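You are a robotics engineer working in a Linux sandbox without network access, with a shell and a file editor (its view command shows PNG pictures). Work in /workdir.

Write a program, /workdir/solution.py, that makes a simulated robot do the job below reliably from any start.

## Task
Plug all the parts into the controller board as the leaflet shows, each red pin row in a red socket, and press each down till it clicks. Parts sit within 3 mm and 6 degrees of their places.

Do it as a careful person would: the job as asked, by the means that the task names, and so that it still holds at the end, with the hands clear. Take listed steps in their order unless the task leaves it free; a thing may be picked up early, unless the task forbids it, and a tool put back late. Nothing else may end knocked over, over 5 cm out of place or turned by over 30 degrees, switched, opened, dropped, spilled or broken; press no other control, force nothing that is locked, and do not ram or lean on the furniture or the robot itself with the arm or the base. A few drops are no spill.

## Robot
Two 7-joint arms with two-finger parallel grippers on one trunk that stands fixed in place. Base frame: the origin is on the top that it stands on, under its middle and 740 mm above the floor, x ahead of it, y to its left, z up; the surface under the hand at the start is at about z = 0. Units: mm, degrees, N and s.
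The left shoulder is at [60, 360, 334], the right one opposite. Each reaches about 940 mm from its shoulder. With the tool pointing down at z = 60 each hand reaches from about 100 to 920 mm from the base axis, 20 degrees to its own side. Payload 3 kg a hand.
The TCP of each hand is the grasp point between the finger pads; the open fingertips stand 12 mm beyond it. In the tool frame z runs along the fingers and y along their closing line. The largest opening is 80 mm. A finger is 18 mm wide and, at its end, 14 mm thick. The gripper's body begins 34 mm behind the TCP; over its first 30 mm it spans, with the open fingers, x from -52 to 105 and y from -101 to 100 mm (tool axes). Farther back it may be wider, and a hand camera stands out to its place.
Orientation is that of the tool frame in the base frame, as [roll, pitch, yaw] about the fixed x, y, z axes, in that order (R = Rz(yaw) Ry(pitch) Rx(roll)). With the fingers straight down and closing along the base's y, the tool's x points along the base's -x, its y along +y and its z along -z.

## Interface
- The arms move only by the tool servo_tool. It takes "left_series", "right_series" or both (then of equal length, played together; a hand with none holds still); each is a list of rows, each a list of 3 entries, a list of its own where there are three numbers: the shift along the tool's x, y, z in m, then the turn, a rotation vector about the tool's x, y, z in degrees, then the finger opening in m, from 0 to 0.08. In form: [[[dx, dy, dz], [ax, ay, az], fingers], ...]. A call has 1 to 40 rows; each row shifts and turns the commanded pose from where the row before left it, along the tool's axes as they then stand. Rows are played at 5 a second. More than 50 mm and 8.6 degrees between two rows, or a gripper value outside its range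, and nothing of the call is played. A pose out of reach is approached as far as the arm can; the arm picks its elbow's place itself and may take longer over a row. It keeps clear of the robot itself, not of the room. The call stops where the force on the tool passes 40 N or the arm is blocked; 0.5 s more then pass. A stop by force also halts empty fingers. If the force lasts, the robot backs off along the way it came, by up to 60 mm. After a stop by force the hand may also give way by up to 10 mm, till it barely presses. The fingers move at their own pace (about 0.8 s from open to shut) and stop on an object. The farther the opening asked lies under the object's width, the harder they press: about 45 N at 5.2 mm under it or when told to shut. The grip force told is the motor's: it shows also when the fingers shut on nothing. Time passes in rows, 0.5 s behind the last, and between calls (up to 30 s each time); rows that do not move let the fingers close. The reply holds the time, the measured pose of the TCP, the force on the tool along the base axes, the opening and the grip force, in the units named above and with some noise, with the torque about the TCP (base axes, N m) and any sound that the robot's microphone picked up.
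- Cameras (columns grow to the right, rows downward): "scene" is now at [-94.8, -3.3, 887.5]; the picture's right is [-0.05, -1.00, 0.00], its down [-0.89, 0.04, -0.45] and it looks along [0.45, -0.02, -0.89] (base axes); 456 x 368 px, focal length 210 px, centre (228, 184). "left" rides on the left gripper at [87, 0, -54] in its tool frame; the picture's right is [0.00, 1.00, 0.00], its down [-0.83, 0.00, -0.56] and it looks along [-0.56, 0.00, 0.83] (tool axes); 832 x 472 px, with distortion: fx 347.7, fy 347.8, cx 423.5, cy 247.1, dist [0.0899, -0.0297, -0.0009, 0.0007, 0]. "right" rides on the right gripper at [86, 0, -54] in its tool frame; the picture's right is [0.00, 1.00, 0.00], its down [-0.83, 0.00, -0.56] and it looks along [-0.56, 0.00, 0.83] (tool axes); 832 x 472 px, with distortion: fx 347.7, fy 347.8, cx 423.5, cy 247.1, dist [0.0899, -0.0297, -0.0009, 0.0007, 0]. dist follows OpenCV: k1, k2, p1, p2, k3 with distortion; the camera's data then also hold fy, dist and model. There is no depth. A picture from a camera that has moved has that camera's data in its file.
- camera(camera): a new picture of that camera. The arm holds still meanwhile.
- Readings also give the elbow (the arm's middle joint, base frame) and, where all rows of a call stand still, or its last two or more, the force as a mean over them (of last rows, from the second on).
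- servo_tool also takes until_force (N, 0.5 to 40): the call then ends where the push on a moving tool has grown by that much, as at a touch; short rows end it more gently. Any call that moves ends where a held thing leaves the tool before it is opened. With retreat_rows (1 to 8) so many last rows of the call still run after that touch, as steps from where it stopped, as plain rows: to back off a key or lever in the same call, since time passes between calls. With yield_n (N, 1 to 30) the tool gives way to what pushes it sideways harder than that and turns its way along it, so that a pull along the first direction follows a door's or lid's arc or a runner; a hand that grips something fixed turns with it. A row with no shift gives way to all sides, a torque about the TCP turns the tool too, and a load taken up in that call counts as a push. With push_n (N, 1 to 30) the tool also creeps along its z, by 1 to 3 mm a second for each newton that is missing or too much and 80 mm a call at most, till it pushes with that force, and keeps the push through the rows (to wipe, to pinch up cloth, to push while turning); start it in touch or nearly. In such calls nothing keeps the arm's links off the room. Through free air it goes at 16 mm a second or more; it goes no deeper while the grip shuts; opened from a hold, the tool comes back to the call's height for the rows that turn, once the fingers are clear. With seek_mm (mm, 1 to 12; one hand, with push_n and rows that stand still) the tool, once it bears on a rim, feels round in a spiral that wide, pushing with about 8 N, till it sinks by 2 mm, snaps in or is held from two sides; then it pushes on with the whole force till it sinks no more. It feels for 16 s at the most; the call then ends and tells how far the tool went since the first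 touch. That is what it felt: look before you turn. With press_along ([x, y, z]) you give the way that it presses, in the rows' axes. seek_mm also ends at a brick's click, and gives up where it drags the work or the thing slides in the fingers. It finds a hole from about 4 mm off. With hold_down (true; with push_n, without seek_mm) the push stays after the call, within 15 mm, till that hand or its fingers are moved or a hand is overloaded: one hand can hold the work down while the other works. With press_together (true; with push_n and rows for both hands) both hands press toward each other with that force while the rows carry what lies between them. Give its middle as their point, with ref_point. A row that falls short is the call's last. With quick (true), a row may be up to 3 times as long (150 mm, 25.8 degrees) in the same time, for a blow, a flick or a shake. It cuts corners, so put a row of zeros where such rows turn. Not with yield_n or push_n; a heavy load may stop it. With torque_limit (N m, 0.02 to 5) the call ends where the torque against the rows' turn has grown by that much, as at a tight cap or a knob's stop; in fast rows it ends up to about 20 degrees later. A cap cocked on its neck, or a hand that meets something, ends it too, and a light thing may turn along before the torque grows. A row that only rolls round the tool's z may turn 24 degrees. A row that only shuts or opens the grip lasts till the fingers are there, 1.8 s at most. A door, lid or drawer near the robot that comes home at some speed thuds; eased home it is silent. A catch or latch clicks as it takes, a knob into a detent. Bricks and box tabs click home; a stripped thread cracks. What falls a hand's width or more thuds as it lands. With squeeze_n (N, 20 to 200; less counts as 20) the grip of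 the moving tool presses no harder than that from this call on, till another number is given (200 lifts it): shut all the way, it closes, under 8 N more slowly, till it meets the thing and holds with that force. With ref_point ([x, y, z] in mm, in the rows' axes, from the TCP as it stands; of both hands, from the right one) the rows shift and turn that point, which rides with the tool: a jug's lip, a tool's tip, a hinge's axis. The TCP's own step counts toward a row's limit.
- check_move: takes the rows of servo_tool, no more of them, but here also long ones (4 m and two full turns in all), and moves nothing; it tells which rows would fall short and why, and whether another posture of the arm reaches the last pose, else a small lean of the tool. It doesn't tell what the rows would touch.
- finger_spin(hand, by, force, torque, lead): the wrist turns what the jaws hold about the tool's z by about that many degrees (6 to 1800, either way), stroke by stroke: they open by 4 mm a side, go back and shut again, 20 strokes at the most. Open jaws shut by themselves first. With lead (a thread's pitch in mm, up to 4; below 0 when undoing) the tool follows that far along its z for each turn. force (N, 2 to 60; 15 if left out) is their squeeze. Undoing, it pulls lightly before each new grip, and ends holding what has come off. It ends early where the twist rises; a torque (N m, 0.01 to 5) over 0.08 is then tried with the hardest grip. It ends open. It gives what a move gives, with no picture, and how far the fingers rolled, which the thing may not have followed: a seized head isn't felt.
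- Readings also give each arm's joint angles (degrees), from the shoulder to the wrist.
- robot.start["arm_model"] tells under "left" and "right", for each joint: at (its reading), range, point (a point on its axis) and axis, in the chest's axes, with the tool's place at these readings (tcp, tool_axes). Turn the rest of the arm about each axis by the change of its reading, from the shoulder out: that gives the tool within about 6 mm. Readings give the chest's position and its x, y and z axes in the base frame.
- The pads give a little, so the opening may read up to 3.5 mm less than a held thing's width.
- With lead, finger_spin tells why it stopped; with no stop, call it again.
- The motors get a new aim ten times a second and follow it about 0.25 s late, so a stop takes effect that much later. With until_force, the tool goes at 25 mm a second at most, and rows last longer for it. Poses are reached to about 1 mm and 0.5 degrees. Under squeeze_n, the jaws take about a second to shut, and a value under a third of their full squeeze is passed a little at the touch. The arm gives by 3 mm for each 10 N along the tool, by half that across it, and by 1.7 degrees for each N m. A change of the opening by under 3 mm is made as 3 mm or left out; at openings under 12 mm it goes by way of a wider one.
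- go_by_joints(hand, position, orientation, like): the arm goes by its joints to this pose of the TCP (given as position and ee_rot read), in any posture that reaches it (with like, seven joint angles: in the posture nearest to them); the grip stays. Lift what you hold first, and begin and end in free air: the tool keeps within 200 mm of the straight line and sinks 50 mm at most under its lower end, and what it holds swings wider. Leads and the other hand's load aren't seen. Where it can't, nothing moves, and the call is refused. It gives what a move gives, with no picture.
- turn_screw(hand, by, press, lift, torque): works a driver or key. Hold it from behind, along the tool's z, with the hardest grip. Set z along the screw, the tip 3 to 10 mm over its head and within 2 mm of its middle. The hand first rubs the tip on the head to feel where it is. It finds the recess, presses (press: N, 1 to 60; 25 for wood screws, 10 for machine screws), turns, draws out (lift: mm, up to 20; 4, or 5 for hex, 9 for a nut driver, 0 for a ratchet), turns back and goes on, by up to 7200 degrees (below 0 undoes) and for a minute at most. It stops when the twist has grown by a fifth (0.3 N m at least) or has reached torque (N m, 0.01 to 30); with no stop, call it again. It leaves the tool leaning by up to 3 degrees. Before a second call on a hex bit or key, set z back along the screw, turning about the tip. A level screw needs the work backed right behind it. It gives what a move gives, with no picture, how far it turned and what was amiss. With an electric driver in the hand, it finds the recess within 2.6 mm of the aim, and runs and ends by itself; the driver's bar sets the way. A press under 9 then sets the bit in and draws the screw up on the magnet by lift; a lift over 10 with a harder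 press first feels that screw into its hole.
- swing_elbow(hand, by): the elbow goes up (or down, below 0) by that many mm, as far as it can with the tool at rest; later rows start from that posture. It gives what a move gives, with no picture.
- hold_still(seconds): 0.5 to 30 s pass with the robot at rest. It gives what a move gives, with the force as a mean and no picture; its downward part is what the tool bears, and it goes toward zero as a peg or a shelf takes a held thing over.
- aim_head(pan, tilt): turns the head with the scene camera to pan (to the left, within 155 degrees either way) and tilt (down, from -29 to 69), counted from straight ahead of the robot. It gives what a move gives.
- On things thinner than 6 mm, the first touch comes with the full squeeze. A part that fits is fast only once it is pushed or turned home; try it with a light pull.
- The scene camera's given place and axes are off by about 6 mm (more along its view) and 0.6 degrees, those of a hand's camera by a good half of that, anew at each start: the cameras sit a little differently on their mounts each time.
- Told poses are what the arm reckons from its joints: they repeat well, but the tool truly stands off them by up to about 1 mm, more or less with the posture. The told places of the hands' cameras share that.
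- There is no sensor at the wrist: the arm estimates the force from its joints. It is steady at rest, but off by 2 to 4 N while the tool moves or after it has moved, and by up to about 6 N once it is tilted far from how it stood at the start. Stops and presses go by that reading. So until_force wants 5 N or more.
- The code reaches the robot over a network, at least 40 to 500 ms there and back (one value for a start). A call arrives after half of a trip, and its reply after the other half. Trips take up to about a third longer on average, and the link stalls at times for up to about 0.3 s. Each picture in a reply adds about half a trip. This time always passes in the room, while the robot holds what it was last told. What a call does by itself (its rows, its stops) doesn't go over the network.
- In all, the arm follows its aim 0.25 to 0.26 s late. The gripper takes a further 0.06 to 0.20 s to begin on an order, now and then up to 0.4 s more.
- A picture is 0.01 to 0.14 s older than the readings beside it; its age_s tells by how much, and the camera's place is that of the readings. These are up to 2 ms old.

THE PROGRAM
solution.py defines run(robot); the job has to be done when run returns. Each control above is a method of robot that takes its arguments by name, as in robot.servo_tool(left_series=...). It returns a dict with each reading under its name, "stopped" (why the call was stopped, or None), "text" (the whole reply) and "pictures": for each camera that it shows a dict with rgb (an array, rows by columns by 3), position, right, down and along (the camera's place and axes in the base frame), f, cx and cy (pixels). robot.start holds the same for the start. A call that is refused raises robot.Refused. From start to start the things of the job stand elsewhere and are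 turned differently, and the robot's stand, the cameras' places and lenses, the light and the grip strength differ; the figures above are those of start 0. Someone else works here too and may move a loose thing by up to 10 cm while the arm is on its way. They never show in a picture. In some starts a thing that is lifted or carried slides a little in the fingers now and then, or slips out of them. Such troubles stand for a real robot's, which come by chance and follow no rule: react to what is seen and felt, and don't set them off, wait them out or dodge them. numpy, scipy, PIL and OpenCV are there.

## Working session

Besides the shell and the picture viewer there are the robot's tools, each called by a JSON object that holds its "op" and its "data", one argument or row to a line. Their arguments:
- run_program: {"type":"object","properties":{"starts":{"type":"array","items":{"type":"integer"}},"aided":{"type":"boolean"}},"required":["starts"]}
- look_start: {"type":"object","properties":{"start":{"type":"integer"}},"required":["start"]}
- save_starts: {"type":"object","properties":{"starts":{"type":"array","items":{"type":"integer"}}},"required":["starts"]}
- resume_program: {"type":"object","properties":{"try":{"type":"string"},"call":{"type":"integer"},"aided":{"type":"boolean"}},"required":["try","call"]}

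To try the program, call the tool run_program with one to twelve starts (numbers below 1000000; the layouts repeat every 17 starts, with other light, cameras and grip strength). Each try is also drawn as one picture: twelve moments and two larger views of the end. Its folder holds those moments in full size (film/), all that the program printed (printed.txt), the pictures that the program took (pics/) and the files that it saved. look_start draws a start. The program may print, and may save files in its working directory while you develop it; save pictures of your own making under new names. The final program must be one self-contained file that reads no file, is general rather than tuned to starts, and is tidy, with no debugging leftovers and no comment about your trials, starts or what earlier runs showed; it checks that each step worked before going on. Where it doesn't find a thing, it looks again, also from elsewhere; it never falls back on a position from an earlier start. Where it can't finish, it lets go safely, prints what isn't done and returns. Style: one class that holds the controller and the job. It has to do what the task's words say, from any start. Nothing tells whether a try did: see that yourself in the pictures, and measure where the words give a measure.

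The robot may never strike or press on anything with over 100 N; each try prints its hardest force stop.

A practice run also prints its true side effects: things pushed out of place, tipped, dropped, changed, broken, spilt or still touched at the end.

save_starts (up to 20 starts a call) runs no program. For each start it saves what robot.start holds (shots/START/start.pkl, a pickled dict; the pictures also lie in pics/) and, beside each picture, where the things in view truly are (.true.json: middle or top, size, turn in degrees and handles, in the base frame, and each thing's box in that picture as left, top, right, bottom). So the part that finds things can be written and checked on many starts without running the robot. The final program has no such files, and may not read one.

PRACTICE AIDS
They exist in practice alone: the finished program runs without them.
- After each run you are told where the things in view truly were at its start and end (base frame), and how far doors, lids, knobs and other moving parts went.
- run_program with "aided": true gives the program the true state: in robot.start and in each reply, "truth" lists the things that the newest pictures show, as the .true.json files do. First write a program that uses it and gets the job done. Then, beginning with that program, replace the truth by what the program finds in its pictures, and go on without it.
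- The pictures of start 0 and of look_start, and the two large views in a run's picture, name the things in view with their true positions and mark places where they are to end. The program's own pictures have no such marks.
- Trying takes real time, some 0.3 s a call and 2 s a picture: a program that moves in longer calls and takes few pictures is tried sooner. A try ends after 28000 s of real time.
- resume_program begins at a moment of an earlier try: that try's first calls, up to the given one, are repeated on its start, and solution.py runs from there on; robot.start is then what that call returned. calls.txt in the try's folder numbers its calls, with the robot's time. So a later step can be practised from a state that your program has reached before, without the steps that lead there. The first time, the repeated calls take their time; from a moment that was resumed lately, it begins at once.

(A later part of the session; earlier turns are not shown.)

```bash
cd /workdir; cat src/a_head.py src/b_geom.py src/c_colours.py
```

```text
"""Plugs the parts of a controller kit into its board, in the order of the leaflet.

The hand cameras find the board and the parts by drawing box models of them into the pictures.
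Each part is picked up as it lies, passed to the other hand if it has to be turned, lined up with
its socket by sight and pressed down until it clicks. Lengths are in mm and angles in degrees.
"""
from functools import cache

import cv2
import numpy as np
from scipy.ndimage import gaussian_filter
from scipy.optimize import least_squares
from scipy.sparse.csgraph import dijkstra
from scipy.spatial import ConvexHull
from scipy.spatial.transform import Rotation


class Record:
    """A bundle of named values."""

    def __init__(self, **values):
        vars(self).update(values)
# ---------------------------------------------------------------------------------------------
# Geometry. Poses are 4 x 4 matrices in mm. A box is a 5 x 3 array: its axes, middle, half sizes.
# ---------------------------------------------------------------------------------------------
UP = np.array([0, 0, 1.0])


def unit(v):
    return v / np.maximum(np.linalg.norm(v, axis=-1, keepdims=True), 1e-9)


def turn(axis, degrees):
    """Rotation matrices about 'x', 'y', 'z' or a vector, for any array of angles."""
    axis = np.eye(3)["xyz".index(axis)] if isinstance(axis, str) else unit(np.asarray(axis, float))
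    a = np.radians(degrees)[..., None, None]
    k = np.cross(np.eye(3), axis)
    return np.eye(3) + np.sin(a) * k + (1 - np.cos(a)) * (k @ k)


def pose(rot=np.eye(3), at=(0, 0, 0)):
    rot, at = np.asarray(rot, float), np.asarray(at, float)
    out = np.zeros(np.broadcast_shapes(rot.shape[:-2], at.shape[:-1]) + (4, 4))
    out[..., :3, :3], out[..., :3, 3], out[..., 3, 3] = rot, at, 1
    return out


def shift(x=0.0, y=0.0, z=0.0):
    return pose(at=np.stack(np.broadcast_arrays(x, y, z), -1))


def inverse(T):
    return np.linalg.inv(T)


def carry(T, points):
    return np.asarray(points, float) @ np.swapaxes(T[..., :3, :3], -1, -2) + (
        T[:3, 3] if T.ndim == 2 else T[..., None, :3, 3])


def twist(six):
    """The pose made of a shift and a rotation vector (radians)."""
    six = np.asarray(six, float)
    return pose(Rotation.from_rotvec(six[..., 3:]).as_matrix(), six[..., :3])


def untwist(T):
    return np.concatenate([T[..., :3, 3], Rotation.from_matrix(T[..., :3, :3]).as_rotvec()], -1)


def upright(T):
    """The upright pose nearest to T."""
    return pose(turn("z", np.degrees(np.arctan2(T[1, 0], T[0, 0]))), T[:3, 3])


def apart(A, B):
    """Distance (mm) and angle (degrees) between poses."""
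    trace = (A[..., :3, :3] * B[..., :3, :3]).sum((-1, -2))
    return (np.linalg.norm(A[..., :3, 3] - B[..., :3, 3], axis=-1),
            np.degrees(np.arccos(np.clip((trace - 1) / 2, -1, 1))))


def angle(a, b):
    return np.degrees(np.arccos(np.clip((unit(a) * unit(b)).sum(-1), -1, 1)))


def angle_about(axis, a, b):
    return np.degrees(np.arctan2((np.cross(a, b) * axis).sum(-1), (a * b).sum(-1)))


def grid(*axes):
    return np.stack(np.meshgrid(*axes, indexing="ij"), -1).reshape(-1, len(axes)).astype(float)


def sphere_points(n):
    z = 1 - (2 * np.arange(n) + 1) / n
    a = np.arange(n) * np.pi * (3 - 5 ** 0.5)
    return np.stack([np.sqrt(1 - z * z) * np.cos(a), np.sqrt(1 - z * z) * np.sin(a), z], -1)


def facing(directions):
    """Rotations whose z axes are the given directions."""
    z = unit(directions)
    x = unit(np.cross(np.where(np.abs(z[..., 1:2]) < 0.9, [0, 1.0, 0], [1.0, 0, 0]), z))
    return np.stack([x, np.cross(z, x), z], -1)


def box(middle, size, rot=np.eye(3)):
    return np.vstack([rot.T, middle, np.divide(size, 2)])


def placed(T, boxes):
    """Boxes (n, 5, 3) carried by poses (..., 4, 4)."""
    out = boxes[..., :4, :] @ np.swapaxes(T[..., None, :3, :3], -1, -2)
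    out[..., 3, :] += T[..., None, :3, 3]
    return np.concatenate([out, np.broadcast_to(boxes[..., 4:, :], out.shape[:-2] + (1, 3))], -2)


def corners(boxes):
    signs = grid((-1, 1), (-1, 1), (-1, 1))
    return boxes[..., 3:4, :] + (signs * boxes[..., 4:, :]) @ boxes[..., :3, :]


def point_gaps(points, boxes):
    """Signed distance from points (..., p, 3) to boxes (..., n, 5, 3): (..., p, n)."""
    offset = points[..., None, :, :] - boxes[..., 3:4, :]
    d = np.abs(offset @ np.swapaxes(boxes[..., :3, :], -1, -2)) - boxes[..., 4:, :]
    return np.swapaxes(np.linalg.norm(np.maximum(d, 0), axis=-1) + np.minimum(d.max(-1), 0), -1, -2)


def box_gaps(A, B, far=30.0):
    """For each box of A (..., m, 5, 3) its gap to the nearest of B (..., n, 5, 3), up to `far`."""
    near = point_gaps(A[..., 3, :], B) - np.linalg.norm(A[..., 4, :], axis=-1)[..., None] < far
    out = np.full(near.shape, far)
    a = np.broadcast_to(A[..., :, None, :, :], near.shape + (5, 3))[near]
    b = np.broadcast_to(B[..., None, :, :, :], near.shape + (5, 3))[near]
    R = a[:, :3] @ np.swapaxes(b[:, :3], 1, 2)
    t, ha, hb, S = np.einsum("nij,nj->ni", a[:, :3], b[:, 3] - a[:, 3]), a[:, 4], b[:, 4], np.abs(R)
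    gap = np.maximum((np.abs(t) - ha - np.einsum("nij,nj->ni", S, hb)).max(1),
                     (np.abs(np.einsum("nij,ni->nj", R, t)) - hb - np.einsum("nij,ni->nj", S, ha)).max(1))
    close = gap < far
    R, t, ha, hb, S = R[close], t[close, :, None], ha[close, :, None], hb[close, None], S[close]
    i, j = [1, 2, 0], [2, 0, 1]
    edge = (np.abs(t[:, j] * R[:, i] - t[:, i] * R[:, j]) - ha[:, i] * S[:, j] - ha[:, j] * S[:, i]
            - hb[:, :, i] * S[:, :, j] - hb[:, :, j] * S[:, :, i])
    edge = np.where(S < 0.999, edge / np.sqrt(np.maximum(1 - R * R, 1e-6)), -np.inf)
    gap[close] = np.maximum(gap[close], edge.max((1, 2), initial=-np.inf))
    out[near] = np.minimum(gap, far)
    return out.min(-1, initial=far)


def first_hit(origins, rays, boxes):
    """How far along each ray (..., 3) the first box lies, in lengths of the ray, and which it is."""
    o = np.einsum("nij,...nj->...ni", boxes[:, :3], origins[..., None, :] - boxes[:, 3])
    d = np.einsum("nij,...j->...ni", boxes[:, :3], rays) + 1e-9
    t1, t2 = (-boxes[:, 4] - o) / d, (boxes[:, 4] - o) / d
    enter, leave = np.minimum(t1, t2).max(-1), np.maximum(t1, t2).min(-1)
    t = np.where((enter < leave) & (leave > 0), enter, np.inf)
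    return t.min(-1), t.argmin(-1)


# ---------------------------------------------------------------------------------------------
# The arms and hands
# ---------------------------------------------------------------------------------------------
DOWN = np.diag([-1.0, 1.0, -1.0])
LOOKING_DOWN = np.array([[0, 1.0, 0], [1, 0, 0], [0, 0, -1]])
TIP = 12.0
PALM = np.array([box((0, 0, -52), (42, 208, 36)), box((0, 0, -90), (52, 208, 42)),
                 box((-40, 0, -60), (24, 32, 36)), box((90, 0, -63), (28, 26, 26), turn("y", -34)),
                 box((52, 0, -81), (62, 10, 12), turn("y", -22)), box((0, 55, -133), (50, 76, 40))])
FINGER = np.array([box((0, 7, 3.3), (18, 14, 17.4)), box((0, 16, -13), (20, 8, 22), turn("x", 28)),
                   box((0, 19, -28), (22, 15, 13))])
PAD_COVERS = np.array([box((0, 17.5, -14), (21, 14, 20), turn("x", 28)), box((0, 0, 2), (17, 5, 13))])


def hand_boxes(opening):
    """The two pads, the four finger shanks and the hand's body, in the tool frame."""
    side = shift(y=np.asarray(opening, float) / 2)
    one, other = placed(side, FINGER), placed(pose(turn("z", 180)) @ side, FINGER)
    palm = np.broadcast_to(PALM, one.shape[:-3] + PALM.shape)
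    return np.concatenate([one[..., :1, :, :], other[..., :1, :, :], one[..., 1:, :, :],
                           other[..., 1:, :, :], palm], -3)


def read_arm(start, hand):
    """Link lengths and joint senses of an arm whose joints turn about z, y, z, y, z, y, z."""
    model = start["arm_model"][hand]
    p, axis, tool_z = np.array(model["point"]), np.array(model["axis"]), np.array(model["tool_axes"][2])
    along = np.array([axis[0, 2], 1, axis[2] @ (p[2] - p[1]), 1, axis[4] @ (p[4] - p[3]), 1, axis[6] @ tool_z])
    reach = np.array(model["tcp"]) - p[4]
    return Record(shoulder=p[0] + start["chest position"], sense=np.sign(along), range=np.array(model["range"]),
                  upper=np.linalg.norm(p[2] - p[1]), offset=np.linalg.norm(p[3] - p[2]),
                  fore=abs(axis[4] @ (p[4] - p[3])), wrist=np.linalg.norm(np.cross(reach, tool_z)),
                  tool=reach @ tool_z)


def arm_shape(arm, q):
    """For joint angles (n, 7): the tool's poses and the middles of the balls of ARM_RADII."""
    R, frames = np.eye(3), []
    for axis, a in zip("zyzyzyz", (q * arm.sense).T):
        R = R @ turn(axis, a)
        frames.append(R)
    elbow = arm.shoulder + frames[2] @ [arm.offset, 0, arm.upper]
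    wrist = elbow + frames[3] @ [-arm.offset, 0, arm.fore]
    neck = wrist + frames[5] @ [-arm.wrist, 0, 0]
    balls = ([arm.shoulder + frames[0] @ [0, y, 0] for y in (-65, 65)]
             + [arm.shoulder + frames[2] @ [0, 0, z] for z in (130, 220)]
             + [elbow + frames[3] @ [0, y, 0] for y in (-50, 50)]
             + [wrist + frames[4] @ p for p in ([0, 0, -270], [0, 0, -190], [0, 55, -100], [0, -55, -100],
                                                [0, 75, 0], [0, -75, 0], [0, 0, 0])]
             + [neck + R @ [0, 0, z] for z in (-20, 30, 70)])
    return pose(R, neck + R[..., 2] * arm.tool), np.stack(balls, -2)


ARM_RADII = np.array([65, 65, 65, 65, 62, 62, 62, 60, 45, 45, 55, 55, 60, 52, 50, 50.0])


def solve_arm(arm, tools, steps=72):
    """All postures that reach the tool poses (n, 4, 4): joint angles and the index of the pose."""
    swing = np.arange(steps)[:, None] * 2 * np.pi / steps
    x, y, z7, at = (np.repeat(tools[:, None, :3, k], steps, 1) for k in range(4))
    out = np.cos(swing) * x + np.sin(swing) * y
    reach = at - arm.tool * z7 - arm.wrist * out - arm.shoulder
    bend = np.radians(np.arange(arm.range[3, 1], 30, -1.0))
    ahead = arm.fore + arm.upper * np.cos(bend) + arm.offset * np.sin(bend)
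    aside = arm.offset * (np.cos(bend) - 1) - arm.upper * np.sin(bend)
    spans, span = np.hypot(ahead, aside), np.linalg.norm(reach, axis=-1)
    bend, ahead, aside = (np.interp(span, spans, v)[..., None] for v in (bend, ahead, aside))
    m, n = (reach * out).sum(-1, keepdims=True), (reach * z7).sum(-1, keepdims=True)
    ok = (ahead < np.hypot(m, n))[..., 0] & (span > spans[0]) & (span < spans[-1])
    index = np.nonzero(ok)[0]
    y, z7, out, reach, bend, ahead, aside, m, n = (v[ok] for v in (y, z7, out, reach, bend, ahead, aside, m, n))
    left, found = np.array([0, 1.0, 0]), []
    for side in (1, -1):
        lean = np.arctan2(n, m) + side * np.arccos(ahead / np.hypot(m, n))
        z5 = np.cos(lean) * out + np.sin(lean) * z7
        x5 = (reach - ahead * z5) / aside
        z3 = np.cos(bend) * z5 - np.sin(bend) * x5
        for flip in (1, -1):
            axes = [left, UP, flip * unit(np.cross(UP, z3)), z3, np.cross(z5, x5), z5, np.cross(out, z7), z7, y]
            found.append(np.stack([angle_about(axes[k + 1], axes[k], axes[k + 2]) for k in range(7)], -1))
    middle = arm.range.mean(1)
    q = (np.vstack(found) * arm.sense - middle + 180) % 360 - 180 + middle
    ok = ((q > arm.range[:, 0] + 3) & (q < arm.range[:, 1] - 3)).all(1)
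    return q[ok], np.tile(index, 4)[ok]


def follow(arm, q, tool):
    """The posture in which the arm ends when its tool is led in a straight line to a pose."""
    start = arm_shape(arm, q[None])[0][0]
    way = untwist(inverse(start) @ tool)
    steps = int(max(np.linalg.norm(way[:3]) / 15, np.linalg.norm(way[3:]) / 0.08)) + 1
    scale, path = np.array([1, 1, 1, 300, 300, 300]), []
    for share in np.minimum(np.arange(1, steps + 3) / steps, 1):
        T = arm_shape(arm, q + np.vstack([np.zeros(7), 0.1 * np.eye(7)]))[0]
        errors = untwist(inverse(T[0]) @ np.concatenate([T[1:], (start @ twist(way * share))[None]])) * scale
        J = errors[:7].T / 0.1
        q = q + J.T @ np.linalg.solve(J @ J.T + 0.01 * np.eye(6), errors[7])
        q = np.clip(q, arm.range[:, 0] + 1, arm.range[:, 1] - 1)
        path.append(q)
    miss = apart(arm_shape(arm, q[None])[0][0], tool)
    return np.array(path) if miss[0] < 1 and miss[1] < 0.5 else None


def awkwardness(arm, q):
    """What a posture costs, in seconds of travel that are worth spending to avoid it."""
    room = np.minimum(q - arm.range[:, 0], arm.range[:, 1] - q)
    margin = np.array([25, 25, 25, 14, 25, 22, 20])
    return (6 * (np.maximum(0, 1 - room / margin) ** 2).sum(-1) + (q[..., 2] / 55) ** 2
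            + (q[..., 0] / 85) ** 4 + (q[..., 4] / 130) ** 2 + (np.maximum(0, 55 - q[..., 3]) / 15) ** 2)


# ---------------------------------------------------------------------------------------------
# Colours, and the things of the job as sets of coloured boxes
# ---------------------------------------------------------------------------------------------
# Red, green and blue in even light; gloss; spread of the shading and of the tint; share of side faces
COLOURS = dict(
    table=(190, 169, 134, 0.06, 0.08, 0.007, 0.05), mat=(92, 129, 168, 0.06, 0.08, 0.007, 0.07),
    foam=(207, 162, 171, 0.07, 0.08, 0.007, 0.07), pcb=(27, 104, 61, 0.26, 0.12, 0.024, 0.12),
    ply=(178, 165, 125, 0.17, 0.1, 0.01, 0.15), green=(75, 169, 100, 0.26, 0.15, 0.022, 0.33),
    red=(196, 47, 35, 0.29, 0.12, 0.065, 0.5), blue=(54, 124, 230, 0.28, 0.12, 0.018, 0.33),
    navy=(59, 96, 171, 0.34, 0.13, 0.018, 0.4), purple=(118, 82, 162, 0.29, 0.12, 0.025, 0.4),
    yellow=(222, 189, 53, 0.29, 0.14, 0.016, 0.2), gold=(172, 130, 73, 0.38, 0.15, 0.07, 0.35),
    black=(54, 55, 55, 0.19, 0.2, 0.042, 0.25), slate=(121, 125, 129, 0.26, 0.13, 0.013, 0.4),
    metal=(172, 179, 185, 0.42, 0.24, 0.016, 0.25), white=(238, 236, 233, 0.25, 0.13, 0.01, 0.55),
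    mauve=(90, 76, 87, 0.06, 0.2, 0.045, 0))
COLOUR = {name: k for k, name in enumerate([*COLOURS, "any", "foreign"])}
ANY = COLOUR["any"]
FLANKS = np.array([COLOUR[dict(mat="slate", foam="mauve").get(name, name)] for name in COLOUR])
PAINTS = np.array(list(COLOURS.values()), np.float32)[:, :3] / 255
TONE_BINS = (90, 72, 28)
TONE_STEP = np.array([0.03, 0.03, 0.15], np.float32)


def tone_bins(rgb):
    """Each pixel's cell in a table over two measures of tint and one of brightness."""
    grey = np.maximum(rgb.mean(-1, keepdims=True), 0)
    tint = rgb @ np.array([[0.7071, 0.4082], [-0.7071, 0.4082], [0, -0.8165]], np.float32) / (grey + 0.04)
    cells = (np.concatenate([tint + 1.2, np.log(grey + 0.02) + 3.6], -1) / TONE_STEP).astype(int)
    return np.ravel_multi_index(np.moveaxis(cells, -1, 0), TONE_BINS, mode="clip")


@cache
def likeness_table():
    """How likely each colour is to show each tone: with glare, in shade, or tinted by the ground."""
    random, count, rows = np.random.default_rng(0), 200000, []
    for paint, (*_, gloss, shading, stray, sides) in zip(PAINTS, COLOURS.values()):
        side, ground = random.random((count, 1)) < sides, PAINTS[random.integers(0, 4, count)]
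        tint = (ground / ground.mean(1, keepdims=True)) ** (side * random.random((count, 1)) * (len(rows) > 2))
        light = np.exp(shading * random.laplace(size=(count, 1)) - side * random.random((count, 1))
                       + stray * random.laplace(size=(count, 3)))
        rgb = (paint ** 2.2 + gloss ** 2.2 * random.exponential(size=(count, 1)) ** 1.5) ** (1 / 2.2) * light * tint
        counts = np.bincount(tone_bins(rgb), minlength=np.prod(TONE_BINS)).reshape(TONE_BINS)
        rows.append(gaussian_filter(counts / (count * TONE_STEP.prod()), 0.5 + 8 * stray).ravel())
    return np.log(np.array(rows + [np.max(rows, 0) / 2, np.ones_like(rows[0])]) + 0.005).astype(np.float32)


def row(count, pitch=2.54):
    return (np.arange(count) - (count - 1) / 2) * pitch


def shaped(boxes, colour=ANY, group=None):
    points = corners(boxes).reshape(-1, 3)
    palette, tint = np.unique(np.broadcast_to(colour, len(boxes)), return_inverse=True)
    return Record(boxes=boxes, colour=palette[tint], palette=palette, tint=tint, glimpses={},
                  group=np.arange(len(boxes)) if group is None else group,
                  middle=(points.min(0) + points.max(0)) / 2, size=np.ptp(points, axis=0))


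def shape_of(*pieces):
    """Each piece: colour, (length, width) or a diameter, the x's and y's of its copies, bottom, top."""
    boxes, colour, group = [], [], []
    for k, (name, size, xs, ys, bottom, top) in enumerate(pieces):
        turns = np.arange(0, 180, 22.5 if size > 10 else 45) if np.isscalar(size) else [0]
        if np.isscalar(size):
            size = size * np.array([np.cos(np.pi / 2 / len(turns)), np.sin(np.pi / 2 / len(turns))])
        for x, y, a in grid(np.atleast_1d(xs), np.atleast_1d(ys), turns):
            boxes.append(box((x, y, (bottom + top) / 2), (*size, top - bottom), turn("z", a)))
            colour.append(COLOUR[name])
            group.append(k)
    return shaped(np.array(boxes), np.array(colour), np.array(group))


def blocks(*pieces):
    return shape_of(*[("any", *piece) for piece in pieces]).boxes


def joined(*shapes):
    """One shape made of (pose, shape) pairs."""
    first = np.cumsum([0] + [shape.group.max() + 1 for _, shape in shapes])
    return shaped(np.vstack([placed(T, shape.boxes) for T, shape in shapes]),
                  np.concatenate([shape.colour for _, shape in shapes]),
                  np.concatenate([shape.group + k for (_, shape), k in zip(shapes, first)]))


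def swollen(boxes, mm):
    return boxes + np.array([0, 0, 0, 0, mm])[:, None]


def pin_rows(count, red, black, pieces):
    """The pieces of a red and a black row with their middles at the given places, as pieces(...) makes them."""
    out = []
    for colour, (x, y) in (("red", red), ("black", black)):
        if red[1] == black[1]:
            out += pieces(colour, lambda across, more: (across, count * 2.54 + more), x, y, x, y + row(count))
        else:
            out += pieces(colour, lambda across, more: (count * 2.54 + more, across), x, y, x + row(count), y)
    return out


def header(colour, size, x, y, xs, ys):
    stripe = [("red", size(2.9, 0), x, y, 3.6, 4.35)] * (colour == "red")
    return [(colour, size(2.54, 0), x, y, 0, 2.6), ("gold", (0.8, 0.8), xs, ys, -5.8, 4.7), *stripe]


def socket_strip(colour, size, x, y, xs, ys):
    return [(colour, size(5.4, 2.8), x, y, PCB, SEAT), ("black", (2, 2), xs, ys, SEAT - 1, SEAT + 0.02)]


def socket_block(colour, inner, size, slot, xs, ys):
    return [(colour, size, xs, ys, PCB, SEAT - 0.1), (inner, slot, xs, ys, SEAT - 1, SEAT - 0.08)]


def finger_pads(opening):
    return shape_of(*[piece for side in (-1, 1) for piece in (
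        ("black", (18.2, 8.35), -0.2, side * (opening / 2 + 4.9), -5.45, 9.0),
        ("metal", (18.1, 5.1), -0.2, side * (opening / 2 + 11.65), -5.45, 9.3))])


def part_kind(name, symmetry, body, pins, *pieces):
    """A kind of part, about the middle of the face that comes to lie on its socket; pins point down."""
    return Record(name=name, shape=shape_of(*pieces), hull=blocks(*body, *pins), solid=len(blocks(*body)),
                  pins=-min([piece[3] for piece in pins], default=0.0), rests=None, faces=None,
                  twins=pose(turn("z", np.arange(0, 360, 360 / symmetry))))


def fuse_kind(colour):
    return part_kind(colour + " fuse", 2, [((4.4, 18.4), 0, 0, 0, 10.2), ((5.5, 19), 0, 0, 10.2, 12.4)],
                     [((0.8, 14.4), 0, 0, -6.5, 0)], (colour, (3.7, 18.2), 0, 0, 0, 10.2),
                     (colour, (5.1, 18.8), 0, 0, 10.2, 12.4), ("metal", (0.7, 5), 0, row(2, 9.2), -6.5, 0))


def plug_kind(name, poles):
    return part_kind(name, 2, [((5 * poles, 13), 0, 0, 0, 13.3)], [((5 * poles - 2, 5.8), 0, 0, -7, 0)],
                     ("green", (5 * poles - 0.1, 12.7), 0, 0, 0, 12.7), ("green", (5 * poles - 2, 5.6), 0, 0, -7, 0),
                     ("black", (3, 12.8), row(poles, 5), 0, 2.8, 6.8), ("metal", 3.6, row(poles, 5), 0, 12, 13.5))


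DRIVER = part_kind(
    "stepper driver", 1, [((15.3, 20.4), 0, 0, 0, 4.3), ((9.2, 12), 0, 0, 4.3, 16.2)],
    [((0.8, 18.6), row(2, 12.7), 0, -6, 0)],
    ("purple", (15.1, 20.4), 0, 0, 2.6, 4.2), *pin_rows(8, (-6.35, 0), (6.35, 0), header),
    ("metal", (9.4, 12), 0, 0, 4.7, 7.4), ("metal", (1.4, 12), row(4, 2.67), 0, 7.4, 16.2))
CARD = part_kind(
    "card reader", 1, [((26, 24), 0, 0, 2.5, 4.2), ((25.4, 20.4), 0, 0, 0, 2.5), ((16, 16), 0, 0, 4.2, 6.5)],
    [((0.8, 18.6), row(2, 22.86), 0, -6, 0)],
    ("yellow", (26, 23.9), 0, 0, 2.6, 4.2), *pin_rows(8, (-11.43, 0), (11.43, 0), header),
    ("metal", (15.9, 16), 0, 0, 4.2, 6.5), ("black", (11, 7), 0, -8, 4.5, 6.2))
PROCESSOR = part_kind(
    "processor", 1, [((44, 18), 0, 0, 2.5, 4.2), ((38.2, 17.8), 0, 0, 0, 2.5), ((41, 11), 1.4, 0, 4.2, 7.5)],
    [((36.4, 0.8), 0, row(2, 15.24), -6, 0)],
    ("navy", (44.1, 17.9), 0, 0, 2.6, 4.2), *pin_rows(15, (0, 7.62), (0, -7.62), header),
    ("metal", (18, 11), -10, 0, 4.2, 7.3), ("black", (6.4, 6.4), 4.9, 0, 4.2, 5.1),
    ("metal", (9, 7.8), 17.3, 0, 4.2, 7.5))
DISPLAY = part_kind(
    "display", 1, [((80, 36), 0, 0, 2.5, 4.2), ((66.4, 26), 0, 0, 4.2, 11.6)],
    [((2.6, 20.4), row(2, 74), 0, 0, 2.5), ((0.8, 18.6), row(2, 74), 0, -6, 0)],
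    ("pcb", (79.9, 36), 0, 0, 2.6, 4.2), *pin_rows(8, (-37, 0), (37, 0), header),
    ("black", (66.3, 25.8), 0, 0, 4.2, 11.55), ("blue", (58.8, 16.2), 0, 0, 10.6, 11.6))
RELAY = part_kind(
    "relay", 2, [((26, 26), 0, 0, 0, 25)], [((0.8, 17.2), row(2, 16), 0, -7, 0)],
    ("slate", (25.6, 25.6), 0, 0, 0, 25.1), ("metal", (0.8, 5.2), row(2, 16), row(2, 11.8), -7.2, 0),
    ("metal", (17.2, 2.6), 0, 0, 24, 25.12))
RED_FUSE, BLUE_FUSE = fuse_kind("red"), fuse_kind("blue")
SHORT_PLUG, LONG_PLUG = plug_kind("short terminal plug", 3), plug_kind("long terminal plug", 6)
KNOB = part_kind("knob", 12, [((19.4, 19.4), 0, 0, 0, 16)], [],
                 ("white", 19.4, 0, 0, 0, 16.1), ("black", 6.5, 0, 0, -0.02, 1))
KINDS = (DISPLAY, RELAY, CARD, PROCESSOR, LONG_PLUG, SHORT_PLUG, DRIVER, KNOB, RED_FUSE, BLUE_FUSE)

# Heights over the table, and the places on the board in the order of the leaflet's steps
MAT, FOAM, PCB, SEAT, SHAFT = 10.0, 19.0, 23.6, 32.0, 43.4
STEPS = [*[(DRIVER, x, 44) for x in (-80, -45, -10, 25)], (CARD, -14, 5), (PROCESSOR, -68, 5), (DISPLAY, -50, -39),
         (RELAY, 76, 44), (BLUE_FUSE, 50, 5), (RED_FUSE, 22, 5), (SHORT_PLUG, 84, 5), (SHORT_PLUG, 84, -42),
         (LONG_PLUG, 48, -42), (KNOB, 10, -42)]
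BOARD = shape_of(
    ("ply", (220, 148), 0, 0, MAT, 16.2), ("pcb", (204, 132), 0, 0, PCB - 1.6, PCB),
    *[piece for x, y, half in [*[(x, y, 6.35) for _, x, y in STEPS[:4]], (-14, 5, 11.43), (-50, -39, 37)]
      for piece in pin_rows(8, (x - half, y), (x + half, y), socket_strip)],
    *pin_rows(15, (-68, 12.62), (-68, -2.62), socket_strip),
    *socket_block("black", "black", (6.9, 22.8), (3.5, 19.8), 76 + row(2, 16), 44),
    *socket_block("red", "black", (7.5, 20.8), (2.8, 16.5), 22, 5),
    *socket_block("blue", "black", (7.5, 20.8), (2.8, 16.5), 50, 5),
    *socket_block("green", "pcb", (19.4, 12.2), (14.8, 7.6), 84, (5, -42)),
    *socket_block("green", "pcb", (34.6, 12.2), (30, 7.6), 48, -42),
    ("metal", (11.7, 11.7), 10, -42, PCB, 31.6), ("metal", 5.9, 10, -42, 31.6, SHAFT))
BOARD_HULL = np.vstack([blocks(((204, 132), 0, 0, MAT, PCB)), BOARD.boxes[BOARD.boxes[:, 4, 2] > 3]])
TRAY = shape_of(("mat", (610, 250), 0, 0, 0, MAT), ("foam", (137, 220), row(2, 445), 0, MAT, FOAM),
                ("metal", (132, 5), 0, row(2, 157), MAT, 16), ("metal", (5, 90), row(2, 229), 0, MAT, 16))
TABLE = shape_of(("table", (4000, 4000), 0, 0, -400, 0))
LEAFLET = joined((pose(turn("x", -27)), shape_of(("white", (420, 4), 0, 2, 0, 297))))
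LEAFLET_FOOT = joined((pose(turn("x", -27)), shape_of(("foreign", (420, 1), 0, 0.5, 0, 40))),
                      (np.eye(4), shape_of(("table", (470, 22), 0, -11, -1, 0),
                                           ("table", (25, 18), row(2, 445), 9, -1, 0))))
NOTHING = shape_of(("any", (1, 1), 0, 0, -2001, -2000))
UNKNOWN_ROOM = blocks(((4000, 4000), 0, 0, -400, 290))
FENCES = blocks(((3000, 100), 0, 550, 0, 1200), ((100, 3000), -840, 0, 0, 1200))
```

```bash
cd /workdir; cat src/d_vision.py
```

```text
# ---------------------------------------------------------------------------------------------
# Seeing: a shape is drawn as a camera would see it and moved until drawing and picture agree
# ---------------------------------------------------------------------------------------------
def told_pose(picture):
    u, _, v = np.linalg.svd(np.array([picture["right"], picture["down"], picture["along"]]).T)
    return pose(u @ v, picture["position"])


def read_lens(picture):
    """A camera's matrix, its distortion and the ray of each of its pixels."""
    height, width = picture["rgb"].shape[:2]
    K = np.array([[picture["f"], 0, picture["cx"]], [0, picture.get("fy", picture["f"]), picture["cy"]], [0, 0, 1]])
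    dist = np.array(picture.get("dist", np.zeros(5)), float)
    flat = cv2.undistortPointsIter(grid(range(height), range(width))[:, None, ::-1].copy(), K, dist, None, None,
                                   (cv2.TERM_CRITERIA_COUNT, 20, 0)).reshape(height, width, 2)
    return Record(K=K, dist=dist, size=np.array([width, height]), light=np.zeros(3, np.float32),
                  rays=np.dstack([flat, np.ones((height, width))]).astype(np.float32))


def project(view, points):
    """Pixels (..., 2) of points in the base frame."""
    local = (points - view.pose[:3, 3].astype(points.dtype)) @ view.pose[:3, :3].astype(points.dtype)
    depth = np.maximum(local[..., 2], 1)
    x, y = local[..., 0] / depth, local[..., 1] / depth
    (k1, k2, p1, p2, k3), K = view.lens.dist.tolist(), view.lens.K.tolist()
    r = np.minimum(x * x + y * y, 2.2)
    radial = 1 + r * (k1 + r * (k2 + r * k3))
    return np.stack([(x * radial + 2 * p1 * x * y + p2 * (r + 2 * x * x)) * K[0][0] + K[0][2],
                     (y * radial + p1 * (r + 2 * y * y) + 2 * p2 * x * y) * K[1][1] + K[1][2]], -1)


def blur(image, sigma):
    return cv2.GaussianBlur(image, (0, 0), sigma, borderType=cv2.BORDER_REPLICATE) if sigma else image


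def spread(image, weight, sigma):
    """The image's local mean over the weighted pixels."""
    return (blur(image * weight[..., None], sigma) + 1e-4 * image) / (blur(weight, sigma) + 1e-4)[..., None]


def patch_of(view, low, high, scale, around, fine):
    """A piece of a picture, with `fine` rays to a pixel's side and the known things `around` drawn into it."""
    j, i = np.meshgrid(*(np.arange(n * fine, dtype=np.float32) for n in high - low))
    slant = lambda k: ((k % fine + 0.5) / fine - 0.5) / fine
    u, v = (j + 0.5) / fine - 0.5 + slant(i), (i + 0.5) / fine - 0.5 - slant(j)
    rays = cv2.remap(view.lens.rays, u + int(low[0]), v + int(low[1]), cv2.INTER_LINEAR,
                     borderMode=cv2.BORDER_REPLICATE)
    window = np.s_[low[1]:high[1], low[0]:high[0]]
    patch = Record(view=view, low=low, fine=fine, window=window, image=view.image[window], rays=rays,
                   scale=scale, tones=None, layers={})
    around = joined((np.eye(4), around), (np.eye(4), view.robot))
    patch.hidden, face = draw(patch, around.boxes)
    colours = np.where(face >= 0, around.colour[face // 3], ANY)
    patch.expected = np.where(face % 3 == 2, colours, FLANKS[colours])
    return patch


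def whole_picture(view, around):
    return patch_of(view, np.zeros(2, int), view.lens.size, view.lens.K[0, 0] / view.pose[2, 3], around, 1)


def cut(view, points, border, around, fine=2):
    """The piece of a picture that shows some points and a border (mm) round them, or None."""
    points = points.reshape(-1, 3)
    pixels = project(view, points)
    scale = view.lens.K[0, 0] / max((points.mean(0) - view.pose[:3, 3]) @ view.pose[:3, 2], 50)
    border = 4 + border * scale
    low = np.maximum(pixels.min(0) - border, 0).astype(int)
    high = np.minimum(pixels.max(0) + border + 1, view.lens.size).astype(int)
    return None if (high - low < 8).any() else patch_of(view, low, high, scale, around, fine)


def cuts(views, points, border, around, fine=2):
    return [patch for patch in (cut(view, points, border, around, fine) for view in views) if patch]


def draw(patch, boxes):
    """The depth along each ray and the face that it meets: 3 x the box's index + the axis, or -1."""
    view, shape = patch.view, patch.rays.shape[:2]
    depth, face = np.full(shape, np.inf, np.float32), np.full(shape, -1, np.int32)
    points = corners(boxes)
    ahead = (points - view.pose[:3, 3]) @ view.pose[:3, 2]
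    pixels = (project(view, points) - patch.low + 0.5) * patch.fine
    pad = 2 + 0.03 * np.ptp(pixels, axis=1).max(-1, keepdims=True) + 1e4 * (ahead.min(1, keepdims=True) < 5)
    low, high = (np.clip(p, 0, shape[::-1]).astype(int) for p in (pixels.min(1) - pad, pixels.max(1) + pad))
    axes = (boxes[:, :3] @ view.pose[:3, :3]).astype(np.float32)
    eye = np.einsum("nij,nj->ni", boxes[:, :3], view.pose[:3, 3] - boxes[:, 3]).astype(np.float32)
    half = boxes[:, 4].astype(np.float32)
    for k in np.nonzero((high > low).all(1) & (ahead.max(1) > 5))[0]:
        window = np.s_[low[k, 1]:high[k, 1], low[k, 0]:high[k, 0]]
        rays = patch.rays[window]
        slope = 1 / (axes[k] @ rays.reshape(-1, 3).T + np.float32(1e-9)).reshape((3,) + rays.shape[:2])
        middle, reach = -eye[k, :, None, None] * slope, half[k, :, None, None] * np.abs(slope)
        enter = middle - reach
        t = enter.max(0)
        hit = (t < (middle + reach).min(0)) & (t < depth[window]) & (t > 5)
        np.copyto(depth[window], t, where=hit)
        np.copyto(face[window], 3 * k + (enter[1] == t) + 2 * ((enter[2] == t) & (enter[1] != t)), where=hit)
    return depth, face


def paint(patch, shape, T):
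    """Draw a shape with each kind of face in the colour that the picture shows there."""
    size, fine = patch.image.shape[1::-1], patch.fine
    shrink = lambda a: cv2.resize(a.astype(np.float32), size, interpolation=cv2.INTER_AREA)
    grow = lambda a: cv2.resize(a, None, fx=fine, fy=fine, interpolation=cv2.INTER_NEAREST)
    depth, face = draw(patch, placed(T, shape.boxes))
    covered = (patch.hidden < depth - 1) & (face >= 0)
    label = np.where((face >= 0) & ~covered, shape.group[face // 3] * 3 + face % 3 + 1, 0)
    cover = shrink(label > 0)
    behind = spread(patch.image, (blur(cover, 1.0) < 0.1).astype(np.float32), 2.0)
    count, flat = np.maximum(np.bincount(label.ravel()), 1), label.ravel()
    colours, drawn = np.zeros((len(count), 3), np.float32), 0
    for _ in range(3):
        miss = grow(patch.image - drawn).reshape(-1, 3)
        colours += np.stack([np.bincount(flat, c) for c in miss.T], -1) / count[:, None]
        colours[0] = 0
        drawn = blur(shrink(colours.take(label, 0)) + behind * (1 - cover)[..., None], 0.8)
    front = shrink(cv2.erode(np.where(label > 0, depth, 1e4), np.ones((4 * fine + 1,) * 2, np.uint8)))
    foreign = np.where(patch.expected == ANY, patch.hidden, np.inf)
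    near = foreign.reshape(size[1], fine, size[0], fine).min((1, 3)) < front
    usable = (front < 2e3) & (blur(near.astype(np.float32) * (front < 2e3), 1.0) < 0.05)
    return Record(drawn=drawn, front=front, usable=usable, cover=cover, label=label, face=face, colours=colours)


def pull(patch, shape, T, smear):
    """The normal equations for a small move of the shape in its own frame."""
    view, art = patch.view, paint(patch, shape, T)
    drawn, use = blur(art.drawn, smear), art.usable
    miss = blur(patch.image, smear) - drawn
    miss -= spread(miss, use.astype(np.float32), 3 + 2 * smear)
    slope = np.stack(np.gradient(drawn, axis=(1, 0)), -1)[use]
    rays, front = view.lens.rays[patch.window][use], art.front[use][:, None]
    to_camera = inverse(view.pose) @ T
    points = carry(inverse(to_camera), rays * front)
    flow = np.stack([to_camera[k, :3] - rays[:, k:k + 1] * to_camera[2, :3] for k in (0, 1)], 1)
    flow *= view.lens.K[0, 0] / front[..., None]
    J = slope @ np.concatenate([flow, np.cross(points[:, None], flow)], -1)
    miss = miss[use]
    tolerance = 0.02 + 0.6 * np.linalg.norm(slope, axis=(1, 2))
    weight = 1 / (tolerance ** 2 + (miss ** 2).sum(1))
    weighted = (J * weight[:, None, None]).reshape(-1, 6)
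    return weighted.T @ J.reshape(-1, 6), -weighted.T @ miss.ravel()


def align(shape, patches, T, mm, degrees, axes=np.eye(3), smears=(1, 0.5, 0.5, 0, 0), expected=None):
    """Refine a shape's pose by its edges; mm and degrees tell how far off the expected pose may be."""
    expected = T if expected is None else expected
    into = axes.T @ expected[:3, :3]
    A = np.block([[into, -into @ np.cross(np.eye(3), shape.middle)], [np.zeros((3, 3)), into]])
    A = A * (5 / np.r_[np.broadcast_to(mm, 3), np.radians(np.broadcast_to(degrees, 3))])[:, None]
    for smear in smears:
        H, g = A.T @ A, -A.T @ A @ untwist(inverse(expected) @ T)
        for patch in patches:
            h, pulled = pull(patch, shape, T, smear)
            H, g = H + h, g + pulled
        step = 1.25 * np.linalg.solve(H, g)
        T = T @ twist(step / max(1, np.linalg.norm(step[:3]) / 2.5, np.linalg.norm(step[3:]) / 0.15))
    return T


def even_light(patch, expected):
    """The patch's picture with the light's tint and the shadows taken out, as told by the ground."""
    plain, lens, clipped = expected <= COLOUR["foam"], patch.view.lens, patch.image > 0.97
    paints = PAINTS[expected * plain] + 0.02
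    gain = np.log((patch.image + 0.02) / paints)
    gain += clipped * np.clip(gain[..., 1:2] + lens.light - lens.light[1] - gain, 0, 0.12)
    fits = plain & (np.ptp(gain - lens.light, axis=-1) < 0.35)
    usual = np.median(gain[fits], 0) if fits.sum() > 300 else lens.light
    if fits.sum() > 30000:
        lens.light = usual
    gain -= usual
    weight = (plain & (np.ptp(gain, axis=-1) < 0.15) & (np.abs(gain.mean(-1)) < 0.9)).astype(np.float32)
    small = cv2.resize(np.dstack([gain * weight[..., None], weight]), None, fx=0.25, fy=0.25,
                       interpolation=cv2.INTER_AREA)
    small = cv2.resize(blur(small, max(1, 1.5 * patch.scale)), expected.shape[::-1])
    light = np.exp(usual + small[..., :3] / (small[..., 3:] + 0.01))
    return np.maximum((patch.image + 0.02) / light, paints * clipped) - 0.02


def evidence(patch, colours, smear=0.0):
    """For each of the colours and each pixel, how much likelier that colour is than what should be there."""
    likeness = likeness_table()
    if patch.tones is None:
        expected = patch.expected[::patch.fine, ::patch.fine]
        reach = np.ones((2 * int(0.8 * patch.scale + 1.5) + 1,) * 2, np.uint8)
        patch.tones = tone_bins(even_light(patch, expected))
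        patch.usual = np.full(expected.shape, -2.3, np.float32)
        for k in np.unique(expected):
            usual = likeness[k].take(patch.tones)
            if k == COLOUR["foam"]:
                usual = np.maximum(usual, likeness[COLOUR["black"]].take(patch.tones) - 2)
            near = cv2.dilate((expected == k).astype(np.uint8), reach) > 0
            np.maximum(patch.usual, usual, out=patch.usual, where=near)
    key = (tuple(colours), smear)
    if key not in patch.layers:
        patch.layers[key] = np.array([blur(np.clip(likeness[k].take(patch.tones) - patch.usual, -3, 3),
                                           smear * patch.scale) for k in colours])
    return patch.layers[key]


WAYS = sphere_points(240)


def glimpse(shape, way):
    """Evenly spread points of a shape as it looks along one of WAYS: places, colours, area of each."""
    if way not in shape.glimpses:
        count, axes = 120 if shape.size.max() < 100 else 1200, facing(WAYS[way])
        flat = corners(shape.boxes).reshape(-1, 3) @ axes
        steps = np.arange(5 * count)[:, None] * [0.7548777, 0.5698403, 0] % 1
        origins = (flat.min(0) + steps * np.ptp(flat, axis=0) - [0, 0, 1]) @ axes.T
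        t, which = first_hit(origins, WAYS[way], shape.boxes)
        hit = np.nonzero(np.isfinite(t))[0]
        area = len(hit) / len(t) * np.ptp(flat, axis=0)[:2].prod() / count
        hit = np.resize(hit, count)
        shape.glimpses[way] = ((origins[hit] + t[hit, None] * WAYS[way]).astype(np.float32),
                               shape.tint[which[hit]], area)
    return shape.glimpses[way]


def glimpses(shape, view, T):
    """For each of the poses T, the points of the shape that the camera sees, their colours and area."""
    toward = np.einsum("ni,nij->nj", carry(T, shape.middle[None])[:, 0] - view.pose[:3, 3], T[:, :3, :3])
    ways, index = np.unique((toward @ WAYS.T).argmax(1), return_inverse=True)
    points, colours, area = (np.array(v)[index] for v in zip(*(glimpse(shape, way) for way in ways)))
    return carry(T.astype(np.float32), points), colours, area


def sighted(patch, points):
    """The rows and columns of points in a patch, and which of the points are in sight."""
    view, (height, width) = patch.view, patch.image.shape[:2]
    u, v = np.moveaxis(np.rint(project(view, points) - patch.low).astype(int), -1, 0)
    depth = (points - view.pose[:3, 3]) @ view.pose[:3, 2]
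    inside = (u >= 0) & (v >= 0) & (u < width) & (v < height) & (depth > 20)
    u, v = u * inside, v * inside
    return v, u, inside & (depth < patch.hidden[v * patch.fine, u * patch.fine] + 1.5)


def rate(shape, patches, T, smear):
    """A quick score for each of many poses: the evidence under the shape's points, times their area."""
    if len(T) > 1500:
        return np.concatenate([rate(shape, patches, some, smear) for some in np.array_split(T, len(T) // 1000 + 1)])
    scores = np.zeros(len(T))
    for patch in patches:
        view, layers = patch.view, evidence(patch, shape.palette, smear)
        points, colours, area = glimpses(shape, view, T)
        v, u, seen = sighted(patch, points)
        scores += (layers[colours, v, u] * seen).sum(1) * area
    return scores


def climb(shape, patches, T, mm, degrees, smears, axes=np.eye(3), tries=40):
    """Improve each of the poses by ever smaller random steps along and about the axes; the best come first."""
    random = np.random.default_rng(0)
    steps = np.r_[np.broadcast_to(mm, 3), np.radians(np.broadcast_to(degrees, 3))]
    for k, smear in enumerate(smears):
        noise = random.normal(size=(len(T), tries, 6)) * steps * 0.65 ** k * (random.random((len(T), tries, 6)) < 0.6)
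        noise[:, 0] = 0
        frame = pose(axes, carry(T, shape.middle[None]))
        trials = frame @ twist(noise.reshape(-1, 6)).reshape(len(T), tries, 4, 4) @ inverse(frame) @ T[:, None]
        scores = rate(shape, patches, trials.reshape(-1, 4, 4), smear).reshape(len(T), tries)
        order = np.argsort(-scores.max(1))
        T = trials[order, scores.argmax(1)[order]]
    return T


def distinct(kind, T, mm, degrees, count):
    """The first few of a part's poses that differ from all before them."""
    kept = []
    while len(T) and len(kept) < count:
        kept.append(T[0])
        off, turned = apart(T[:, None], T[0] @ kind.twins)
        T = T[((off > mm) | (turned > degrees)).all(1)]
    return np.array(kept)


def judge(shape, patches, T):
    """A pose's full score, the mean evidence on the shape, the share of it in sight, and the spill round it."""
    score = area = whole = spill = rim = 1e-6
    for patch in patches:
        layers, fine = evidence(patch, shape.palette), patch.fine
        depth, face = draw(patch, placed(T, shape.boxes))
        v, u = np.nonzero((face >= 0) & (depth < patch.hidden + 1))
        each = 1 / (patch.scale * fine) ** 2
        score += layers[shape.tint[face[v, u] // 3], v // fine, u // fine].sum() * each
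        area += len(v) * each
        _, colours, sizes = glimpses(shape, patch.view, T[None])
        whole += sizes[0] * colours.size
        away = cv2.distanceTransform((face[::fine, ::fine] < 0).astype(np.uint8), cv2.DIST_L2, 3)
        ring = (away > 1.5 + 0.7 * patch.scale) & (away < 1.5 + 3.5 * patch.scale)
        spill += np.maximum(layers[:, ring].max(0), 0).sum()
        rim += ring.sum()
    return Record(pose=T, score=score / len(patches), mean=score / area, seen=area / whole, spill=spill / rim)


def edge_match(shape, patches, T):
    """How much of the pictures' edges a drawing of the shape accounts for: in contrast times mm, and as a share."""
    strength = lambda image: np.linalg.norm(np.gradient(image, axis=(0, 1)), axis=(0, 3))
    before = after = 1e-6
    for patch in patches:
        art, image = paint(patch, shape, T), blur(patch.image, 1.3)
        before += strength(image)[art.usable].sum() / patch.scale
        after += strength(image - blur(art.drawn, 1.3))[art.usable].sum() / patch.scale
    return (before - after) / len(patches), 1 - after / before


TURNS = (facing(sphere_points(90))[:, None] @ turn("z", np.arange(0, 360, 20))).reshape(-1, 3, 3)
HALF_TURNS = pose(np.array([np.eye(3), turn("z", 180), turn("x", 180), turn("y", 180)]))


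def about(shape, T, moves):
    """The poses T with the shape moved about its own middle."""
    return (T[..., None, :, :] @ shift(*shape.middle) @ moves @ shift(*-shape.middle)).reshape(-1, 4, 4)


def middle_of(kind, T):
    return T[..., :3, :3] @ kind.shape.middle + T[..., :3, 3]


def rests(kind):
    """The poses in which a part can lie on a level floor at height 0, with its middle over the origin."""
    if kind.rests is None:
        weight = kind.hull[:, 4].prod(1) @ kind.hull[:, 3] / kind.hull[:, 4].prod(1).sum()
        faces, found = ConvexHull(corners(kind.hull).reshape(-1, 3)).equations, []
        for face in faces:
            foot = weight - (face[:3] @ weight + face[3]) * face[:3]
            if (faces[:, :3] @ foot + faces[:, 3]).max() < 0.02 and all(
                    angle(face[:3] @ kind.twins[:, :3, :3], -T[2, :3]).min() > 4 for T in found):
                rot = facing(-face[:3]).T
                found.append(pose(rot, np.r_[-(rot @ kind.shape.middle)[:2], -face[3]]))
        kind.rests = np.array(found)
    return kind.rests


def floor_heights(points, ground):
    """The height of the ground under points (..., 2)."""
    above = np.concatenate([points, np.full(points.shape[:-1] + (1,), 100.0)], -1)
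    return 100 - first_hit(above, -UP, ground)[0]


def refine(kind, patches, T, level):
    """Fit a part's edges; one that lies level on a floor can only slide and spin."""
    doubts = ((6, 6, 1), (1.5, 1.5, 20)) if level else (6, 20)
    smears = np.array([1.8, 1.5, 1.2, 0.8, 0.5, 0.3, 0, 0]) * patches[0].scale
    found = judge(kind.shape, patches, align(kind.shape, patches, T, *doubts, smears=smears))
    if len(kind.twins) == 1:
        flipped = judge(kind.shape, patches, found.pose @ HALF_TURNS[1])
        found, flipped = sorted([found, flipped], key=lambda one: -one.score)
        found.margin = found.score - flipped.score
    found.level, (found.edges, found.share) = level, edge_match(kind.shape, patches, found.pose)
    return found


def search_level(kind, patches, spot, ground):
    """The likeliest poses of a part that lies flat near a spot, or is stuck upright into the foam."""
    shape, T = kind.shape, []
    for floor in np.unique(np.round(floor_heights(spot[:2] + grid((-9, 0, 9), (-9, 0, 9)), ground))):
        T += list(shift(z=floor) @ rests(kind)) + [shift(*-shape.middle[:2], floor)] * int(abs(floor - FOAM) < 2)
    step = shape.size.max() / 8 + 1
    moves = grid((-step, 0, step), (-step, 0, step), np.arange(0, 360, 12))
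    T = (pose(turn("z", moves[:, 2]), moves * [1, 1, 0] + [*spot[:2], 0])[:, None] @ np.array(T)).reshape(-1, 4, 4)
    T = distinct(kind, T[np.argsort(-rate(shape, patches, T, 1.5))], 9, 20, 30)
    T = climb(shape, patches, T, (step, step, 0), (0, 0, 7), (1.5, 0.7, 0.7, 0.3, 0.3), tries=24)
    return [refine(kind, patches, start, True) for start in distinct(kind, T, 4, 25, 3 * min(len(kind.twins), 3))]


def search_free(kind, patches, middles):
    """The likeliest poses, however turned, of a part whose middle lies near one of the given points."""
    shape = kind.shape
    T = (pose(TURNS, np.asarray(middles)[:, None]) @ shift(*-shape.middle)).reshape(-1, 4, 4)
    T = distinct(kind, T[np.argsort(-rate(shape, patches, T, 1.5))[:1500]], 6, 28, 24)
    T = climb(shape, patches, T, 2 + shape.size.max() / 20, 12, (1.5, 1.5, 0.7, 0.7))
    T = climb(shape, patches, about(shape, distinct(kind, T, 4, 20, 5), HALF_TURNS), 1.5, 7, (0.7, 0.7, 0.3, 0.3))
    return [refine(kind, patches, start, False) for start in distinct(kind, T, 3, 20, 3)]


def best_resting(kind, found, ground):
    """The best of the found poses, by the pictures and by whether the ground would carry the part so."""
    score, edges = max(one.score for one in found), max(one.edges for one in found)
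    for one in found:
        gaps = box_gaps(placed(one.pose, kind.hull), ground)
        in_foam = one.pose[2, 2] > 0.98 and one.pose[2, 3] > FOAM - 2
        sunk = -gaps[:kind.solid if in_foam else None].min()
        amiss = max(0, sunk - 1.2) + max(0, gaps.min() - 1.2)
        one.worth = (0.3 * one.score / max(score, 100) + 0.7 * one.edges / max(edges, 1)
                     - 0.05 * min(amiss, 8) - 0.05 * (not one.level) + 0.05 * in_foam)
    return max(found, key=lambda one: one.worth)


def search(kind, patches, spot, ground):
    """The likeliest pose of a part that lies near a spot."""
    found = search_level(kind, patches, spot, ground)
    middles = [spot, middle_of(kind, best_resting(kind, found, ground).pose) + 2 * UP]
    return best_resting(kind, found + search_free(kind, patches, middles), ground)
```

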